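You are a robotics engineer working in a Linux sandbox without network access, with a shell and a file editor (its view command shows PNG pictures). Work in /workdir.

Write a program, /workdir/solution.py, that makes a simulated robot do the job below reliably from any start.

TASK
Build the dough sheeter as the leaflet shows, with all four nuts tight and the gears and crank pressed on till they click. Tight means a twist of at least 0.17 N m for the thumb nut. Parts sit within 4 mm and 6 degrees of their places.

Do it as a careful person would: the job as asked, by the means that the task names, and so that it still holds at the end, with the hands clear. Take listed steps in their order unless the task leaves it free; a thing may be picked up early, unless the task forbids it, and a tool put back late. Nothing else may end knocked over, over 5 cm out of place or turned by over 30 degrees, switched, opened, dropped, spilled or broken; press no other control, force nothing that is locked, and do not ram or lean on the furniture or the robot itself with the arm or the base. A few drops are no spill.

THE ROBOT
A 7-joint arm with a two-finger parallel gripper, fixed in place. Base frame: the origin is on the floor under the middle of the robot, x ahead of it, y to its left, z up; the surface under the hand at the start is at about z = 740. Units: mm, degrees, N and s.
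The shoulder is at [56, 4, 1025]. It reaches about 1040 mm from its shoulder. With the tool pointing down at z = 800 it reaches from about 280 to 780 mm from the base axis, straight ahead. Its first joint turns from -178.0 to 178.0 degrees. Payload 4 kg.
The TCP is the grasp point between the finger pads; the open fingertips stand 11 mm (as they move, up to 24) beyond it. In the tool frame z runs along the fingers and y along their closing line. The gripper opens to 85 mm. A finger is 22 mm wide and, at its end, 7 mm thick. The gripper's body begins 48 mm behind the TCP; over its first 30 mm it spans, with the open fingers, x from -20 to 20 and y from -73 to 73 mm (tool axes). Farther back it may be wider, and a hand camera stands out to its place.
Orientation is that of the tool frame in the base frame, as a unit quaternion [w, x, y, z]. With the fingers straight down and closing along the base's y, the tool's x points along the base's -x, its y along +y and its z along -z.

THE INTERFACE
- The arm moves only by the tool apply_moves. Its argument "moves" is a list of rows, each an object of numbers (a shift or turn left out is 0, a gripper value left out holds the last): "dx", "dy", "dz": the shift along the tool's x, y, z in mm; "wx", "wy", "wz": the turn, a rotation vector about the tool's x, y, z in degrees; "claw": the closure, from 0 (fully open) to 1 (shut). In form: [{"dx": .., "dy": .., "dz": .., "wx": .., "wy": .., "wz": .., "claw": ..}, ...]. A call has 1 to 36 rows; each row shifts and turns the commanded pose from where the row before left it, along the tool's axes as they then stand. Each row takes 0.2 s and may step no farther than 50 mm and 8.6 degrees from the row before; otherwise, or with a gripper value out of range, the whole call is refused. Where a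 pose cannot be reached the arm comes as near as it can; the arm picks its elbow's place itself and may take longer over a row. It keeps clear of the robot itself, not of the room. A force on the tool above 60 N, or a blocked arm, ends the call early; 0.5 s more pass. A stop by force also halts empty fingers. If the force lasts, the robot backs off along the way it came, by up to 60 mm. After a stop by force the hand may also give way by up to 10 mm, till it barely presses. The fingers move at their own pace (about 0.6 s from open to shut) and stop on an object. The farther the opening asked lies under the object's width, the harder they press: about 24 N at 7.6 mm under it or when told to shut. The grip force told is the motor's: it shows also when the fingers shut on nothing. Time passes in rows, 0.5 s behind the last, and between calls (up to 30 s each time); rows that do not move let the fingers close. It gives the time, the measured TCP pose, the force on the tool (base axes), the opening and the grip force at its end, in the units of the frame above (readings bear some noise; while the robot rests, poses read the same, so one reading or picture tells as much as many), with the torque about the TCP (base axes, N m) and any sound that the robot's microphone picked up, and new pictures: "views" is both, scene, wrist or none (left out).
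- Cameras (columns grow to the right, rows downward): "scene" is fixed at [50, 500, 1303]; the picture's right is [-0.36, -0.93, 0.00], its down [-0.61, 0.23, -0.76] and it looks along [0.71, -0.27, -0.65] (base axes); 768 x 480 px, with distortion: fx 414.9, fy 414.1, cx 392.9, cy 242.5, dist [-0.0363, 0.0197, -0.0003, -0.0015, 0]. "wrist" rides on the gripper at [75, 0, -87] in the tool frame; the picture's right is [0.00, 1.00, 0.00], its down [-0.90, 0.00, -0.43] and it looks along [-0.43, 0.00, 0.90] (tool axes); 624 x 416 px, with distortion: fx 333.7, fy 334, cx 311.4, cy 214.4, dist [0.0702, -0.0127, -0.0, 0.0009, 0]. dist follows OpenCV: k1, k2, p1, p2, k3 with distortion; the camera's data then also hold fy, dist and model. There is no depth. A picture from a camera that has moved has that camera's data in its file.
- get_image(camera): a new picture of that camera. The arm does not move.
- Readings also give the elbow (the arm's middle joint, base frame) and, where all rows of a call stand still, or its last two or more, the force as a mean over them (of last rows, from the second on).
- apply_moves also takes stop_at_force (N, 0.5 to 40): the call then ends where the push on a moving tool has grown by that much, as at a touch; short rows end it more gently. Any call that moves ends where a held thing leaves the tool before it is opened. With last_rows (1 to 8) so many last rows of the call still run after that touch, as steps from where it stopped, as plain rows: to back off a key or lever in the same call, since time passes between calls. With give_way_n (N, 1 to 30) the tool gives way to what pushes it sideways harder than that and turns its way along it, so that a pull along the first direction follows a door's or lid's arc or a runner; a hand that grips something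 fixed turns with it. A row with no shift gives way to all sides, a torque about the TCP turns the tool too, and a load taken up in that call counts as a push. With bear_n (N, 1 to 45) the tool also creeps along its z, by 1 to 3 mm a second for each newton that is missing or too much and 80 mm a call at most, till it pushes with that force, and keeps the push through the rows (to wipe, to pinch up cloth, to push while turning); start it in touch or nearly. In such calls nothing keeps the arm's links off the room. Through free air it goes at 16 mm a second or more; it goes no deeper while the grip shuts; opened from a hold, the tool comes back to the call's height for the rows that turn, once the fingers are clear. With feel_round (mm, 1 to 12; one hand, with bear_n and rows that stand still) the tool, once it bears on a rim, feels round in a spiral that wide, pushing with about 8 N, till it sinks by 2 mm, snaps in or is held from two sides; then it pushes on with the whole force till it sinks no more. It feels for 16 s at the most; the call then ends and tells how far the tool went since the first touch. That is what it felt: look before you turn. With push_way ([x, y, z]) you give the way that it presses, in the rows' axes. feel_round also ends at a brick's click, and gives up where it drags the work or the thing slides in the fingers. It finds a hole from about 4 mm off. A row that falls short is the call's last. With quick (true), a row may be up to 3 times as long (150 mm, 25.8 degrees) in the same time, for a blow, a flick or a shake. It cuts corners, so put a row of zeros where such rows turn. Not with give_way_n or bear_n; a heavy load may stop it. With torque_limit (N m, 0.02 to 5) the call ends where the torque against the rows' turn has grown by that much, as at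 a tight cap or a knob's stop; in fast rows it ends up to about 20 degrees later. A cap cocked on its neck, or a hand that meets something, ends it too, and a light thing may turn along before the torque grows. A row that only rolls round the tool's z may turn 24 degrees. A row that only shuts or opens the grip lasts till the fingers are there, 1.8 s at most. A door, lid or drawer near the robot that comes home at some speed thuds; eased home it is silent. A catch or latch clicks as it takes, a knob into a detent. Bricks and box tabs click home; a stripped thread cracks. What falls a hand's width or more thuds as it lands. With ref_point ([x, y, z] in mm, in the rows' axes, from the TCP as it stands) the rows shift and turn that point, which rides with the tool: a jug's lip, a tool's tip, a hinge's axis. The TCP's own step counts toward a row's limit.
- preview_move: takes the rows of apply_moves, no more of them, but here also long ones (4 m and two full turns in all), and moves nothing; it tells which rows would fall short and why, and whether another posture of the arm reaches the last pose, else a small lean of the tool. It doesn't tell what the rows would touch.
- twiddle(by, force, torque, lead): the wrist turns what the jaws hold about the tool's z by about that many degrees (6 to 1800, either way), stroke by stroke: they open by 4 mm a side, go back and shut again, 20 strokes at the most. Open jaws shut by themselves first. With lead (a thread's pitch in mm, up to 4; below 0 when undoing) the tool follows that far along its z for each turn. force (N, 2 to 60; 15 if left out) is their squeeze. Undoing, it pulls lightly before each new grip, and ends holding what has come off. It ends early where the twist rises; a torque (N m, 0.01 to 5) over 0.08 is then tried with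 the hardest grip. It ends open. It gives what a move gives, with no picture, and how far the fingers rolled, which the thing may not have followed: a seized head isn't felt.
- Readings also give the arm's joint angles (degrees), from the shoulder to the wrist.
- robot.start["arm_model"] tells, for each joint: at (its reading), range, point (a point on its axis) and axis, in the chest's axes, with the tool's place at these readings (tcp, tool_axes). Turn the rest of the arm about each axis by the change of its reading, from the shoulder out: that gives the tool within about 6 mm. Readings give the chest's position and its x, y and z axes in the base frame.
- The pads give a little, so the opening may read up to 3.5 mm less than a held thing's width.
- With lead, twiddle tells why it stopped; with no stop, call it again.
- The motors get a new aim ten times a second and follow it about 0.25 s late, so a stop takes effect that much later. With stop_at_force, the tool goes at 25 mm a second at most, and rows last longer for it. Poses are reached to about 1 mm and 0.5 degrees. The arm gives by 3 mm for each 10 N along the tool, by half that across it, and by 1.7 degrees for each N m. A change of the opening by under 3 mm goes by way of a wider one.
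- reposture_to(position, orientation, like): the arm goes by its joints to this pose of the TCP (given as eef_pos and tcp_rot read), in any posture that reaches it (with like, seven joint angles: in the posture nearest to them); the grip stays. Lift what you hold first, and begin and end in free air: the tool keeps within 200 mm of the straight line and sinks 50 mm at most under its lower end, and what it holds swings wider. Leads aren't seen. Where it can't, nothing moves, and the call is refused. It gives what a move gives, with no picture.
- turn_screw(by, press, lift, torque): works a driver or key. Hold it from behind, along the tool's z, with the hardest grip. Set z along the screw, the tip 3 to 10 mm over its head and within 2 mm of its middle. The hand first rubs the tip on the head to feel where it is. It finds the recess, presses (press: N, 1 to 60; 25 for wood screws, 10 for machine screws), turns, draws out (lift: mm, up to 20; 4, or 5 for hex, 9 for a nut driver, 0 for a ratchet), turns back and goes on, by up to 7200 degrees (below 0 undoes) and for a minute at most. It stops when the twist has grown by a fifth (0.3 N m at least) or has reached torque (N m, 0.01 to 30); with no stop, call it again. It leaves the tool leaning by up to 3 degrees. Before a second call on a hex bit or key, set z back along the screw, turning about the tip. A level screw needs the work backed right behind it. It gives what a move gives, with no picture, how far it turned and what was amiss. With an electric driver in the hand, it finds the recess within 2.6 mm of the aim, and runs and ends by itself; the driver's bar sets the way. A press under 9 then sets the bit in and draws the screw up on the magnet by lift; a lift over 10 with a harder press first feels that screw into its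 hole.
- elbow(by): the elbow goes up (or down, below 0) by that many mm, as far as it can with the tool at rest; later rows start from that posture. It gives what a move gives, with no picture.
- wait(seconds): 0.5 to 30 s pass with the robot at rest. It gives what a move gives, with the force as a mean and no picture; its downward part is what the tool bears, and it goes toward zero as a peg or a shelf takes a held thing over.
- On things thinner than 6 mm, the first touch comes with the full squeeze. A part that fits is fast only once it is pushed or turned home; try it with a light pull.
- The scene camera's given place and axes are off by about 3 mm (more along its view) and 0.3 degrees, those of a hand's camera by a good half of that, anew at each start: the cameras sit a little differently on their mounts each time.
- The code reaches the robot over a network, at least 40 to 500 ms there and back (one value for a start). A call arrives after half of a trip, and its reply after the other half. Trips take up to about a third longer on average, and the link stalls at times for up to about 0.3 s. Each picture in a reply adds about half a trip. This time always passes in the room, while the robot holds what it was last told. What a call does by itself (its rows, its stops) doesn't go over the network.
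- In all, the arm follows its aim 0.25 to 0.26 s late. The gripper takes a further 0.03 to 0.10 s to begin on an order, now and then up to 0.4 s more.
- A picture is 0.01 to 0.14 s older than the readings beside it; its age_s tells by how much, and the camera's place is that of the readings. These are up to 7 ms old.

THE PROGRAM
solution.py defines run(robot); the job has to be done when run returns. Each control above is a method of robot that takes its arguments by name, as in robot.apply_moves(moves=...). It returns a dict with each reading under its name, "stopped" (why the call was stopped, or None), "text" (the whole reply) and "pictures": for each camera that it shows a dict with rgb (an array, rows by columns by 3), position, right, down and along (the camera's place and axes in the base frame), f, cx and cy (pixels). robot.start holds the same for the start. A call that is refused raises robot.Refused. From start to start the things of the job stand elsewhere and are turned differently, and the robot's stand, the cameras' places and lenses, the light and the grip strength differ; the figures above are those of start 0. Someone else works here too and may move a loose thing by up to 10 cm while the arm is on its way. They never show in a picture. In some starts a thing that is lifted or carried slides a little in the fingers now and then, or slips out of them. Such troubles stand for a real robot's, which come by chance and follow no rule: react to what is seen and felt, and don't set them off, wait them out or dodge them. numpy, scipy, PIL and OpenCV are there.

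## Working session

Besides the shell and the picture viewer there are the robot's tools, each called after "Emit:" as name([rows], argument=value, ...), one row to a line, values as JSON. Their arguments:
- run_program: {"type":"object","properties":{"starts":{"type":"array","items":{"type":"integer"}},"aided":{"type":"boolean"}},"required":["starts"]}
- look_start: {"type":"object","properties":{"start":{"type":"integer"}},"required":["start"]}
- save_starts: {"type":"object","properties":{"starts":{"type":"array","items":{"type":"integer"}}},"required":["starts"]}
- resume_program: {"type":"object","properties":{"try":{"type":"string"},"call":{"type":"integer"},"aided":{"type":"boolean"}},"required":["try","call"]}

Start 0 reads:
time: 0.0
eef_pos: [425.1, -67.5, 1067.5]
tcp_rot: [0.0, 0.0, 1.0, 0.0]
force: [1.3, 0.6, 0.5]
moment: [-0.01, -0.01, -0.02]
gripper_width: 85.2
finger_force: 0.0
joint angles: [-137.1, -39.8, -77.5, 91.6, -39.0, 96.7, -122.2]
elbow: [253.9, 194.0, 1346.4]
chest position: [0.1, -0.1, 1024.8]
chest axes: [[1.0, 0.0004, 0.0], [-0.0004, 1.0, 0.0], [0.0, 0.0, 1.0]]
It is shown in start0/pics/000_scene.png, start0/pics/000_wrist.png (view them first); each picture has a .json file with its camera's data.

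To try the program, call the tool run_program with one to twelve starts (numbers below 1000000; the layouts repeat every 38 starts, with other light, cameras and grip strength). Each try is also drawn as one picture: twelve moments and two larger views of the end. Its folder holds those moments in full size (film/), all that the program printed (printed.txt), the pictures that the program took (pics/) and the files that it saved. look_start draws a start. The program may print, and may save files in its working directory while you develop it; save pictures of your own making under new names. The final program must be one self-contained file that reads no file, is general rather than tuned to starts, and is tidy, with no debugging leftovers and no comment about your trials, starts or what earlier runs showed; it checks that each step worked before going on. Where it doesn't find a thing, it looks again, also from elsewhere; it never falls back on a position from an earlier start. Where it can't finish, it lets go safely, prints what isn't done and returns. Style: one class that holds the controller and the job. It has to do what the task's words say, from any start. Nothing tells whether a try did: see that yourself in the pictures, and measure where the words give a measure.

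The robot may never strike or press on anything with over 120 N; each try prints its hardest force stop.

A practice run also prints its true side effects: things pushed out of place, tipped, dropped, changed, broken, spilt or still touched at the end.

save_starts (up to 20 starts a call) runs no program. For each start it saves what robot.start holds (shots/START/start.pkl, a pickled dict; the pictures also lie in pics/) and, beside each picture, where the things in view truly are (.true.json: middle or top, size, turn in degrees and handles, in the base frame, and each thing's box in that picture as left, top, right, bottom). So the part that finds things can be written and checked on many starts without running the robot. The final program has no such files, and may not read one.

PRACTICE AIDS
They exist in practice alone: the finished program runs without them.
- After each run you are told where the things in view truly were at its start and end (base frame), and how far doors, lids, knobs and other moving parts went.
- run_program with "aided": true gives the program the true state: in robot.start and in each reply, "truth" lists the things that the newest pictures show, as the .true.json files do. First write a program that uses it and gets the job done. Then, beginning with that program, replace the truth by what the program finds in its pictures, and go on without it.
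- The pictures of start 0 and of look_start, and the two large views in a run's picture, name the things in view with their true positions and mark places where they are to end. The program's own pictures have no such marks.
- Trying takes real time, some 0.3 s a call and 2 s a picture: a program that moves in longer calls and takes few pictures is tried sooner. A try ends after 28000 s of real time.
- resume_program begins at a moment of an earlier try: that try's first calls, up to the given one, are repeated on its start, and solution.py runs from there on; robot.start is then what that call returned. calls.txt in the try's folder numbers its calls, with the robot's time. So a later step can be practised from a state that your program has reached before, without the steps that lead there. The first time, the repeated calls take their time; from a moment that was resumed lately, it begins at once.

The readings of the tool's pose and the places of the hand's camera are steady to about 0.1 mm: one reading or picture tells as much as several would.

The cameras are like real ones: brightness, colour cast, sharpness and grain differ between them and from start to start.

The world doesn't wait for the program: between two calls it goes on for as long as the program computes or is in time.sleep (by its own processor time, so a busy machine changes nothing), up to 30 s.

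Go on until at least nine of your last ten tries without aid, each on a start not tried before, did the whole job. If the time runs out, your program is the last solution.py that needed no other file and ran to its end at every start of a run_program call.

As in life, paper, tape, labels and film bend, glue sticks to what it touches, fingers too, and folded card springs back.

```bash
cd /workdir; ls -laR . | head -50; cat start0/pics/*.json; nproc; free -g; python3 -c "import cv2, numpy, scipy; print(cv2.__version__, numpy.__version__, scipy.__version__)"
```

```text
.:
total 16
drwxr-xr-x  4 agent agent 4096 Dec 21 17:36 .
drwxr-xr-x 22 root  root  4096 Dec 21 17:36 ..
drwxr-xr-x  2 agent agent 4096 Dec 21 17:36 pics
drwxr-xr-x  3 agent agent 4096 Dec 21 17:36 start0

./pics:
total 8
drwxr-xr-x 2 agent agent 4096 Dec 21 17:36 .
drwxr-xr-x 4 agent agent 4096 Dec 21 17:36 ..

./start0:
total 12
drwxr-xr-x 3 agent agent 4096 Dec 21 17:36 .
drwxr-xr-x 4 agent agent 4096 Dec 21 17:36 ..
drwxr-xr-x 2 agent agent 4096 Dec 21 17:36 pics

./start0/pics:
total 816
drwxr-xr-x 2 agent agent   4096 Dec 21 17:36 .
drwxr-xr-x 3 agent agent   4096 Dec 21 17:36 ..
-rw-r--r-- 1 agent agent    274 Jan  1  1970 000_scene.json
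-rw-r--r-- 1 agent agent 485619 Jan  1  1970 000_scene.png
-rw-r--r-- 1 agent agent    271 Jan  1  1970 000_wrist.json
-rw-r--r-- 1 agent agent 330617 Jan  1  1970 000_wrist.png
{"position": [50.0, 500.0, 1303.0], "right": [-0.3557, -0.9346, 0.0], "down": [-0.6063, 0.2308, -0.761], "along": [0.7113, -0.2707, -0.6487], "f": 414.9, "cx": 392.9, "cy": 242.5, "fy": 414.1, "dist": [-0.0363, 0.0197, -0.0003, -0.0015, 0], "model": "radial", "age_s": 0.05}{"position": [349.6, -67.8, 1155.5], "right": [-0.0006, 1.0, -0.0005], "down": [0.9029, 0.0007, 0.4298], "along": [0.4298, -0.0002, -0.9029], "f": 333.7, "cx": 311.4, "cy": 214.4, "fy": 334.0, "dist": [0.0702, -0.0127, -0.0, 0.0009, 0], "model": "radial", "age_s": 0.027}2
               total        used        free      shared  buff/cache   available
Mem:               3           0           3           0           0           3
Swap:              0           0           0
4.12.0 2.3.5 1.16.1
```

View /workdir/start0/pics/000_scene.png

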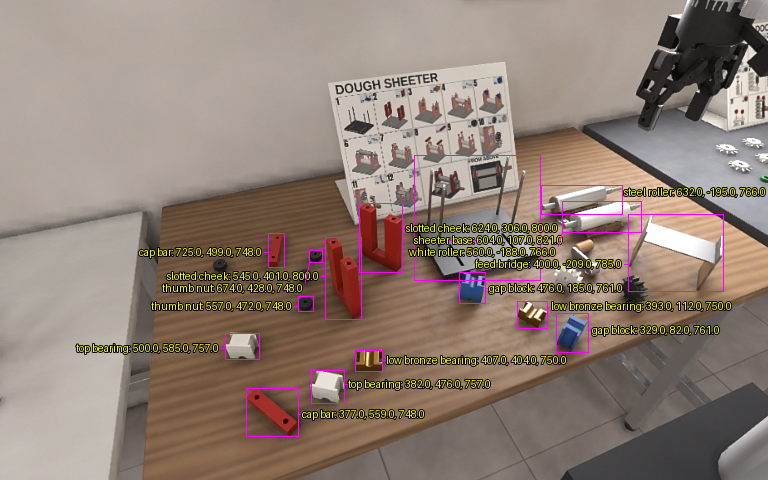

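View /workdir/start0/pics/000_wrist.png

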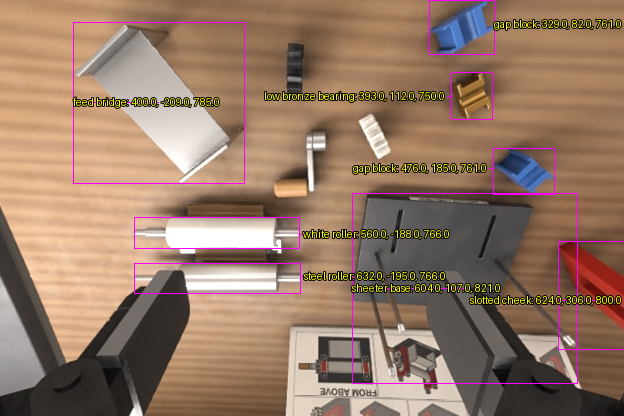

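Emit:
save_starts(starts=[0,1,2,3,4,5,6,7,8,9,10,11,12,13,14,15,16,17,18,19])

```text
shots/0: start.pkl, pics/000_scene.true.json, pics/000_wrist.true.json
shots/1: start.pkl, pics/000_scene.true.json, pics/000_wrist.true.json
shots/2: start.pkl, pics/000_scene.true.json, pics/000_wrist.true.json
shots/3: start.pkl, pics/000_scene.true.json, pics/000_wrist.true.json
shots/4: start.pkl, pics/000_scene.true.json, pics/000_wrist.true.json
shots/5: start.pkl, pics/000_scene.true.json, pics/000_wrist.true.json
shots/6: start.pkl, pics/000_scene.true.json, pics/000_wrist.true.json
shots/7: start.pkl, pics/000_scene.true.json, pics/000_wrist.true.json
shots/8: start.pkl, pics/000_scene.true.json, pics/000_wrist.true.json
shots/9: start.pkl, pics/000_scene.true.json, pics/000_wrist.true.json
shots/10: start.pkl, pics/000_scene.true.json, pics/000_wrist.true.json
shots/11: start.pkl, pics/000_scene.true.json, pics/000_wrist.true.json
shots/12: start.pkl, pics/000_scene.true.json, pics/000_wrist.true.json
shots/13: start.pkl, pics/000_scene.true.json, pics/000_wrist.true.json
shots/14: start.pkl, pics/000_scene.true.json, pics/000_wrist.true.json
shots/15: start.pkl, pics/000_scene.true.json, pics/000_wrist.true.json
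shots/16: start.pkl, pics/000_scene.true.json, pics/000_wrist.true.json
shots/17: start.pkl, pics/000_scene.true.json, pics/000_wrist.true.json
shots/18: start.pkl, pics/000_scene.true.json, pics/000_wrist.true.json
shots/19: start.pkl, pics/000_scene.true.json, pics/000_wrist.true.json
```

```bash
cd /workdir; ls -la shots/0 shots/0/pics; cat shots/0/pics/000_scene.true.json; echo; cat shots/0/pics/000_wrist.true.json; python3 -c "
import pickle
d=pickle.load(open('shots/0/start.pkl','rb'))
for k,v in d.items():
    if k=='pictures':
        for c,p in v.items(): print(c,{a:(b if a!='rgb' else b.shape) for a,b in p.items()})
    else: print(k,':',v)
"
```

```text
shots/0:
total 1856
drwxr-xr-x  3 agent agent    4096 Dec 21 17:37 .
drwxr-xr-x 22 agent agent    4096 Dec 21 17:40 ..
drwxr-xr-x  2 agent agent    4096 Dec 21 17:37 pics
-rw-r--r--  1 agent agent 1887581 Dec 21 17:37 start.pkl

shots/0/pics:
total 820
drwxr-xr-x 2 agent agent   4096 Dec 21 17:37 .
drwxr-xr-x 3 agent agent   4096 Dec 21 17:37 ..
-rw-r--r-- 1 agent agent    274 Jan  1  1970 000_scene.json
-rw-r--r-- 1 agent agent 475948 Jan  1  1970 000_scene.png
-rw-r--r-- 1 agent agent   2765 Jan  1  1970 000_scene.true.json
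-rw-r--r-- 1 agent agent    271 Jan  1  1970 000_wrist.json
-rw-r--r-- 1 agent agent 332196 Jan  1  1970 000_wrist.png
-rw-r--r-- 1 agent agent   2527 Jan  1  1970 000_wrist.true.json
{"time_s": 0.0, "things": [{"name": "sheeter base", "centre": [604.0, 107.0, 821.0], "size": [210.0, 167.0, 162.0], "yaw": -94.0, "tilt": 0, "foot_top_z": [740.0, 902.0], "box": [414, 155, 540, 280]}, {"name": "slotted cheek", "centre": [624.0, 306.0, 800.0], "size": [18.0, 86.0, 120.0], "yaw": -57.0, "tilt": 0, "foot_top_z": [740.0, 860.0], "box": [359, 203, 402, 272]}, {"name": "cap bar", "centre": [725.0, 499.0, 748.0], "size": [18.0, 86.0, 16.0], "yaw": -107.0, "tilt": 0, "foot_top_z": [740.0, 756.0], "box": [268, 233, 284, 267]}, {"name": "low bronze bearing", "centre": [407.0, 404.0, 750.0], "size": [26.0, 40.0, 20.0], "yaw": 159.0, "tilt": 0, "foot_top_z": [740.0, 760.0], "box": [355, 350, 382, 371]}, {"name": "gap block", "centre": [329.0, 82.0, 761.0], "size": [26.0, 40.0, 43.0], "yaw": 30.0, "tilt": 0, "foot_top_z": [740.0, 783.0], "box": [556, 313, 588, 352]}, {"name": "top bearing", "centre": [382.0, 476.0, 757.0], "size": [26.0, 40.0, 34.0], "yaw": 146.0, "tilt": 0, "foot_top_z": [740.0, 774.0], "box": [311, 370, 344, 403]}, {"name": "slotted cheek", "centre": [545.0, 401.0, 800.0], "size": [18.0, 86.0, 120.0], "yaw": -81.0, "tilt": 0, "foot_top_z": [740.0, 860.0], "box": [325, 237, 361, 319]}, {"name": "cap bar", "centre": [377.0, 559.0, 748.0], "size": [18.0, 86.0, 16.0], "yaw": 123.0, "tilt": 0, "foot_top_z": [740.0, 756.0], "box": [246, 388, 298, 436]}, {"name": "low bronze bearing", "centre": [393.0, 112.0, 750.0], "size": [26.0, 40.0, 20.0], "yaw": 118.0, "tilt": 0, "foot_top_z": [740.0, 760.0], "box": [517, 301, 547, 328]}, {"name": "gap block", "centre": [476.0, 185.0,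 761.0], "size": [26.0, 40.0, 43.0], "yaw": -36.0, "tilt": 0, "foot_top_z": [740.0, 783.0], "box": [459, 272, 485, 303]}, {"name": "top bearing", "centre": [500.0, 585.0, 757.0], "size": [26.0, 40.0, 34.0], "yaw": 158.0, "tilt": 0, "foot_top_z": [740.0, 774.0], "box": [225, 333, 259, 359]}, {"name": "white roller", "centre": [560.0, -188.0, 766.0], "size": [40.0, 40.0, 212.0], "yaw": -180.0, "tilt": 90, "foot_top_z": [744.0, 788.0], "box": [562, 201, 641, 232]}, {"name": "steel roller", "centre": [632.0, -195.0, 766.0], "size": [40.0, 40.0, 228.0], "yaw": 180.0, "tilt": 90, "foot_top_z": [745.0, 787.0], "box": [541, 185, 622, 214]}, {"name": "feed bridge", "centre": [400.0, -209.0, 785.0], "size": [124.0, 64.0, 90.0], "yaw": -144.0, "tilt": 0, "foot_top_z": [740.0, 830.0], "box": [628, 214, 723, 291]}, {"name": "thumb nut", "centre": [674.0, 428.0, 748.0], "size": [24.0, 24.0, 17.0], "yaw": 178.0, "tilt": 0, "foot_top_z": [740.0, 757.0], "box": [309, 250, 322, 262]}, {"name": "thumb nut", "centre": [557.0, 472.0, 748.0], "size": [24.0, 24.0, 17.0], "yaw": -9.0, "tilt": 0, "foot_top_z": [740.0, 757.0], "box": [298, 296, 313, 311]}]}
{"time_s": 0.0, "things": [{"name": "sheeter base", "centre": [604.0, 107.0, 821.0], "size": [210.0, 167.0, 162.0], "yaw": -94.0, "tilt": 0, "foot_top_z": [740.0, 902.0], "box": [352, 193, 577, 383]}, {"name": "slotted cheek", "centre": [624.0, 306.0, 800.0], "size": [18.0, 86.0, 120.0], "yaw": -57.0, "tilt": 0, "foot_top_z": [740.0, 860.0], "box": [558, 241, 647, 349]}, {"name": "cap bar", "centre": [725.0, 499.0, 748.0], "size": [18.0, 86.0, 16.0], "yaw": -107.0, "tilt": 0, "foot_top_z": [740.0, 756.0]}, {"name": "low bronze bearing", "centre": [407.0, 404.0, 750.0], "size": [26.0, 40.0, 20.0], "yaw": 159.0, "tilt": 0, "foot_top_z": [740.0,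 760.0]}, {"name": "gap block", "centre": [329.0, 82.0, 761.0], "size": [26.0, 40.0, 43.0], "yaw": 30.0, "tilt": 0, "foot_top_z": [740.0, 783.0], "box": [429, 0, 494, 54]}, {"name": "top bearing", "centre": [382.0, 476.0, 757.0], "size": [26.0, 40.0, 34.0], "yaw": 146.0, "tilt": 0, "foot_top_z": [740.0, 774.0]}, {"name": "slotted cheek", "centre": [545.0, 401.0, 800.0], "size": [18.0, 86.0, 120.0], "yaw": -81.0, "tilt": 0, "foot_top_z": [740.0, 860.0]}, {"name": "cap bar", "centre": [377.0, 559.0, 748.0], "size": [18.0, 86.0, 16.0], "yaw": 123.0, "tilt": 0, "foot_top_z": [740.0, 756.0]}, {"name": "low bronze bearing", "centre": [393.0, 112.0, 750.0], "size": [26.0, 40.0, 20.0], "yaw": 118.0, "tilt": 0, "foot_top_z": [740.0, 760.0], "box": [451, 72, 492, 119]}, {"name": "gap block", "centre": [476.0, 185.0, 761.0], "size": [26.0, 40.0, 43.0], "yaw": -36.0, "tilt": 0, "foot_top_z": [740.0, 783.0], "box": [493, 148, 554, 194]}, {"name": "top bearing", "centre": [500.0, 585.0, 757.0], "size": [26.0, 40.0, 34.0], "yaw": 158.0, "tilt": 0, "foot_top_z": [740.0, 774.0]}, {"name": "white roller", "centre": [560.0, -188.0, 766.0], "size": [40.0, 40.0, 212.0], "yaw": -180.0, "tilt": 90, "foot_top_z": [744.0, 788.0], "box": [134, 217, 299, 248]}, {"name": "steel roller", "centre": [632.0, -195.0, 766.0], "size": [40.0, 40.0, 228.0], "yaw": 180.0, "tilt": 90, "foot_top_z": [745.0, 787.0], "box": [134, 263, 300, 293]}, {"name": "feed bridge", "centre": [400.0, -209.0, 785.0], "size": [124.0, 64.0, 90.0], "yaw": -144.0, "tilt": 0, "foot_top_z": [740.0, 830.0], "box": [73, 22, 244, 183]}, {"name": "thumb nut", "centre": [674.0, 428.0, 748.0], "size": [24.0, 24.0, 17.0], "yaw": 178.0, "tilt": 0, "foot_top_z": [740.0, 757.0]}, {"name": "thumb nut", "centre": [557.0, 472.0, 748.0], "size":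 [24.0, 24.0, 17.0], "yaw": -9.0, "tilt": 0, "foot_top_z": [740.0, 757.0]}]}stopped : None
text : time: 0.0
eef_pos: [425.1, -67.5, 1067.5]
tcp_rot: [0.0, 0.0, 1.0, 0.0]
force: [1.3, 0.6, 0.5]
moment: [-0.01, -0.01, -0.02]
gripper_width: 85.2
finger_force: 0.0
joint angles: [-137.1, -39.8, -77.5, 91.6, -39.0, 96.7, -122.2]
elbow: [253.9, 194.0, 1346.4]
chest position: [0.1, -0.1, 1024.8]
chest axes: [[1.0, 0.0004, 0.0], [-0.0004, 1.0, 0.0], [0.0, 0.0, 1.0]]
time : 0.0
eef_pos : [425.1, -67.5, 1067.5]
tcp_rot : [0.0, 0.0, 1.0, 0.0]
force : [1.3, 0.6, 0.5]
moment : [-0.01, -0.01, -0.02]
gripper_width : 85.2
finger_force : 0.0
joint angles : [-137.1, -39.8, -77.5, 91.6, -39.0, 96.7, -122.2]
elbow : [253.9, 194.0, 1346.4]
chest position : [0.1, -0.1, 1024.8]
chest axes : [[1.0, 0.0004, 0.0], [-0.0004, 1.0, 0.0], [0.0, 0.0, 1.0]]
scene {'position': array([  50.,  500., 1303.]), 'right': array([-0.3557, -0.9346,  0.    ]), 'down': array([-0.6063,  0.2308, -0.761 ]), 'along': array([ 0.7113, -0.2707, -0.6487]), 'f': 414.9, 'cx': 392.9, 'cy': 242.5, 'fy': 414.1, 'dist': array([-0.0363,  0.0197, -0.0003, -0.0015,  0.    ]), 'model': 'radial', 'age_s': 0.05, 'rgb': (480, 768, 3)}
wrist {'position': array([ 349.6,  -67.8, 1155.5]), 'right': array([-6.e-04,  1.e+00, -5.e-04]), 'down': array([9.029e-01, 7.000e-04, 4.298e-01]), 'along': array([ 4.298e-01, -2.000e-04, -9.029e-01]), 'f': 333.7, 'cx': 311.4, 'cy': 214.4, 'fy': 334.0, 'dist': array([ 0.0702, -0.0127, -0.    ,  0.0009,  0.    ]), 'model': 'radial', 'age_s': 0.027, 'rgb': (416, 624, 3)}
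arm_model : {'at': [-137.12, -39.77, -77.53, 91.56, -38.98, 96.72, -122.23], 'range': [[-175.0, 175.0], [-126.0, 126.0], [-175.0, 175.0], [2.0, 145.0], [-175.0, 175.0], [-117.0, 117.0], [-175.0, 175.0]], 'point': [[60.0, 0.0, -128.4], [56.3, 3.9, 0.0], [150.6, 100.2, 161.7], [253.7, 194.0, 319.4], [368.6, 21.2, 339.9], [424.8, -67.7, 352.3], [425.0, -67.6, 184.8]], 'axis': [[0.0, 0.0, 1.0], [0.6805, -0.7328, 0.0], [-0.4687, -0.4353, -0.7686], [0.6969, 0.3525, -0.6246], [-0.5299, 0.8399, -0.1172], [0.8457, 0.5336, 0.0002], [-0.0002, 0.0, 1.0]], 'slides': [False, False, False, False, False, False, False], 'tcp': [425.1, -67.6, 42.8], 'tool_axes': [[-1.0, -0.0004, -0.0002], [-0.0004, 1.0, 0.0], [0.0002, 0.0, -1.0]]}
```

Emit:
save_starts(starts=[20,21,22,23,24,25,26,27,28,29,30,31,32,33,34,35,36,37])

```text
shots/20: start.pkl, pics/000_scene.true.json, pics/000_wrist.true.json
shots/21: start.pkl, pics/000_scene.true.json, pics/000_wrist.true.json
shots/22: start.pkl, pics/000_scene.true.json, pics/000_wrist.true.json
shots/23: start.pkl, pics/000_scene.true.json, pics/000_wrist.true.json
shots/24: start.pkl, pics/000_scene.true.json, pics/000_wrist.true.json
shots/25: start.pkl, pics/000_scene.true.json, pics/000_wrist.true.json
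shots/26: start.pkl, pics/000_scene.true.json, pics/000_wrist.true.json
shots/27: start.pkl, pics/000_scene.true.json, pics/000_wrist.true.json
shots/28: start.pkl, pics/000_scene.true.json, pics/000_wrist.true.json
shots/29: start.pkl, pics/000_scene.true.json, pics/000_wrist.true.json
shots/30: start.pkl, pics/000_scene.true.json, pics/000_wrist.true.json
shots/31: start.pkl, pics/000_scene.true.json, pics/000_wrist.true.json
shots/32: start.pkl, pics/000_scene.true.json, pics/000_wrist.true.json
shots/33: start.pkl, pics/000_scene.true.json, pics/000_wrist.true.json
shots/34: start.pkl, pics/000_scene.true.json, pics/000_wrist.true.json
shots/35: start.pkl, pics/000_scene.true.json, pics/000_wrist.true.json
shots/36: start.pkl, pics/000_scene.true.json, pics/000_wrist.true.json
shots/37: start.pkl, pics/000_scene.true.json, pics/000_wrist.true.json
```

```bash
cd /workdir; mkdir -p tmp; python3 -c "
from PIL import Image
for k in range(0,38,6):
    W=Image.new('RGB',(768*2,480*3))
    for i in range(6):
        if k+i<38: W.paste(Image.open(f'shots/{k+i}/pics/000_scene.png'),((i%2)*768,(i//2)*480))
    W.save(f'tmp/sc{k}.png')
Image.open('shots/0/pics/000_scene.png').resize((1536,960),Image.LANCZOS).save('tmp/s0.png')
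"
python3 - <<'E'
import json,pickle
for s in range(38):
    t=json.load(open(f'/workdir/shots/{s}/pics/000_scene.true.json'))['things']
    d=pickle.load(open(f'/workdir/shots/{s}/start.pkl','rb'))
    print(s,d['eef_pos'],d['chest position'],d['pictures']['scene']['position'],len(t),[ (x['centre'],x['size'],x['yaw']) for x in t if x['name']=='sheeter base'], set(x['name'] for x in t)-{'sheeter base','slotted cheek','cap bar','low bronze bearing','gap block','top bearing','white roller','steel roller','feed bridge','thumb nut'})
E
```

```text
0 [425.1, -67.5, 1067.5] [0.1, -0.1, 1024.8] [  50.  500. 1303.] 16 [([604.0, 107.0, 821.0], [210.0, 167.0, 162.0], -94.0)] set()
1 [540.1, -62.4, 1010.5] [-0.0, 0.0, 1024.7] [ 220.  650. 1463.] 16 [([540.0, 132.0, 821.0], [210.0, 167.0, 162.0], -95.0)] set()
2 [440.8, -130.8, 1064.6] [-0.1, 0.1, 1024.8] [ 220.  650. 1303.] 16 [([481.0, -84.0, 821.0], [210.0, 167.0, 162.0], 4.0)] set()
3 [521.1, -154.2, 1017.6] [0.1, 0.0, 1025.1] [ 220.  650. 1303.] 16 [([538.0, 167.0, 821.0], [210.0, 167.0, 162.0], -90.0)] set()
4 [381.3, 327.7, 999.5] [0.0, 0.2, 1024.8] [ 400. -500. 1303.] 16 [([573.0, -5.0, 821.0], [210.0, 167.0, 162.0], 90.0)] set()
5 [433.6, -79.4, 1092.4] [-0.1, 0.1, 1025.0] [ 400.  500. 1463.] 16 [([529.0, -30.0, 821.0], [210.0, 167.0, 162.0], 2.0)] set()
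6 [444.0, 119.8, 1048.7] [0.1, -0.1, 1024.8] [  50. -500. 1463.] 16 [([498.0, 18.0, 821.0], [210.0, 167.0, 162.0], -86.0)] set()
7 [457.0, -50.6, 1059.9] [-0.1, -0.0, 1024.8] [ 220.  650. 1463.] 16 [([501.0, 22.0, 821.0], [210.0, 167.0, 162.0], -102.0)] set()
8 [540.8, -54.3, 986.3] [-0.1, -0.1, 1024.7] [ 400.  650. 1463.] 16 [([397.0, 49.0, 821.0], [210.0, 167.0, 162.0], -95.0)] set()
9 [459.6, 21.3, 1078.1] [0.1, 0.0, 1024.8] [ 400.  650. 1463.] 16 [([450.0, 168.0, 821.0], [210.0, 167.0, 162.0], -115.0)] set()
10 [483.9, 247.6, 999.7] [-0.2, -0.0, 1024.9] [  50.  500. 1303.] 16 [([542.0, 174.0, 821.0], [210.0, 167.0, 162.0], -97.0)] set()
11 [379.9, 301.3, 1012.8] [0.0, -0.0, 1024.8] [ 400. -500. 1463.] 16 [([491.0, 85.0, 821.0], [210.0, 167.0, 162.0], 177.0)] set()
12 [422.5, -197.8, 1093.4] [0.1, -0.1, 1025.0] [  50.  500. 1463.] 16 [([347.0, 21.0, 821.0], [210.0, 167.0, 162.0], -68.0)] set()
13 [427.9, 168.4, 1056.2] [-0.2, -0.1, 1024.8] [ 220.  500. 1303.] 16 [([429.0, 216.0, 821.0], [210.0, 167.0, 162.0], 39.0)] set()
14 [449.2, -98.6, 1031.0] [0.0, -0.1, 1024.6] [  50.  650. 1463.] 16 [([496.0, 70.0, 821.0], [210.0, 167.0, 162.0], 158.0)] set()
15 [449.7, -95.9, 1054.5] [-0.0, -0.1, 1024.9] [  50.  650. 1463.] 16 [([552.0, 22.0, 821.0], [210.0, 167.0, 162.0], -5.0)] set()
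16 [454.5, 70.7, 1091.6] [0.1, -0.1, 1024.8] [ 220.  650. 1463.] 16 [([414.0, 47.0, 821.0], [210.0, 167.0, 162.0], 80.0)] set()
17 [347.1, 393.9, 985.3] [-0.1, -0.1, 1024.8] [  50.  500. 1303.] 16 [([468.0, 174.0, 821.0], [210.0, 167.0, 162.0], 63.0)] set()
18 [315.0, 334.9, 1043.9] [-0.0, -0.1, 1024.7] [ 400.  500. 1463.] 16 [([507.0, 129.0, 821.0], [210.0, 167.0, 162.0], 136.0)] set()
19 [438.8, 137.2, 1037.8] [-0.2, -0.2, 1024.6] [ 220.  650. 1303.] 16 [([547.0, 169.0, 821.0], [210.0, 167.0, 162.0], 176.0)] set()
20 [471.3, -217.1, 1059.7] [0.1, -0.0, 1024.8] [  50.4  498.8 1461.3] 16 [([378.0, 40.0, 821.0], [210.0, 167.0, 162.0], 174.0)] set()
21 [440.1, -104.3, 1086.9] [0.1, -0.2, 1024.8] [ 220.  650. 1303.] 16 [([401.0, 132.0, 821.0], [210.0, 167.0, 162.0], -93.0)] set()
22 [442.5, -123.4, 1080.1] [0.0, -0.1, 1024.8] [ 220.  500. 1463.] 16 [([525.0, 101.0, 821.0], [210.0, 167.0, 162.0], 158.0)] set()
23 [348.0, 300.7, 1009.9] [-0.2, 0.1, 1024.8] [  50.  650. 1303.] 16 [([448.0, 118.0, 821.0], [210.0, 167.0, 162.0], -6.0)] set()
24 [250.6, 385.4, 1016.1] [-0.0, 0.0, 1024.8] [ 400.  500. 1463.] 16 [([456.0, 143.0, 821.0], [210.0, 167.0, 162.0], 17.0)] set()
25 [309.8, 339.6, 1022.7] [0.1, -0.1, 1024.8] [ 400.  650. 1463.] 16 [([423.0, 129.0, 821.0], [210.0, 167.0, 162.0], -92.0)] set()
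26 [351.0, 297.0, 1087.4] [-0.1, -0.1, 1024.8] [ 220. -500. 1303.] 16 [([590.0, 60.0, 821.0], [210.0, 167.0, 162.0], -10.0)] set()
27 [526.1, -7.9, 987.0] [-0.1, -0.0, 1024.7] [ 220.  500. 1303.] 16 [([543.0, 180.0, 821.0], [210.0, 167.0, 162.0], 70.0)] set()
28 [455.1, 66.5, 1028.8] [-0.1, -0.0, 1024.9] [ 400.  650. 1463.] 16 [([459.0, 138.0, 821.0], [210.0, 167.0, 162.0], 137.0)] set()
29 [493.2, -228.2, 1036.6] [-0.1, -0.0, 1024.9] [ 400.3  499.7 1302.3] 16 [([613.0, 15.0, 821.0], [210.0, 167.0, 162.0], 0.0)] set()
30 [432.3, -157.0, 1060.4] [-0.0, 0.0, 1024.9] [ 220.  500. 1463.] 16 [([529.0, 157.0, 821.0], [210.0, 167.0, 162.0], -91.0)] set()
31 [282.3, 310.8, 1022.4] [-0.1, -0.1, 1024.7] [ 400.  500. 1463.] 16 [([494.0, 225.0, 821.0], [210.0, 167.0, 162.0], -132.0)] set()
32 [395.7, 271.1, 996.8] [0.1, 0.2, 1024.9] [ 220. -500. 1303.] 16 [([458.0, 55.0, 821.0], [210.0, 167.0, 162.0], 92.0)] set()
33 [459.9, 1.7, 1024.7] [-0.0, 0.1, 1024.9] [ 400.  500. 1463.] 16 [([629.0, 86.0, 821.0], [210.0, 167.0, 162.0], 88.0)] set()
34 [429.1, 165.1, 1044.2] [-0.1, -0.1, 1024.9] [  50.  650. 1463.] 16 [([416.0, 117.0, 821.0], [210.0, 167.0, 162.0], -100.0)] set()
35 [458.6, 124.0, 1046.5] [-0.1, 0.2, 1024.8] [ 220.  650. 1303.] 16 [([537.0, 132.0, 821.0], [210.0, 167.0, 162.0], -41.0)] set()
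36 [459.5, 22.7, 1064.0] [0.1, -0.1, 1024.8] [ 220.  500. 1463.] 16 [([503.0, 104.0, 821.0], [210.0, 167.0, 162.0], -149.0)] set()
37 [435.2, -147.9, 1057.9] [-0.0, 0.0, 1024.8] [ 220.  500. 1303.] 16 [([562.0, 100.0, 821.0], [210.0, 167.0, 162.0], -25.0)] set()
```

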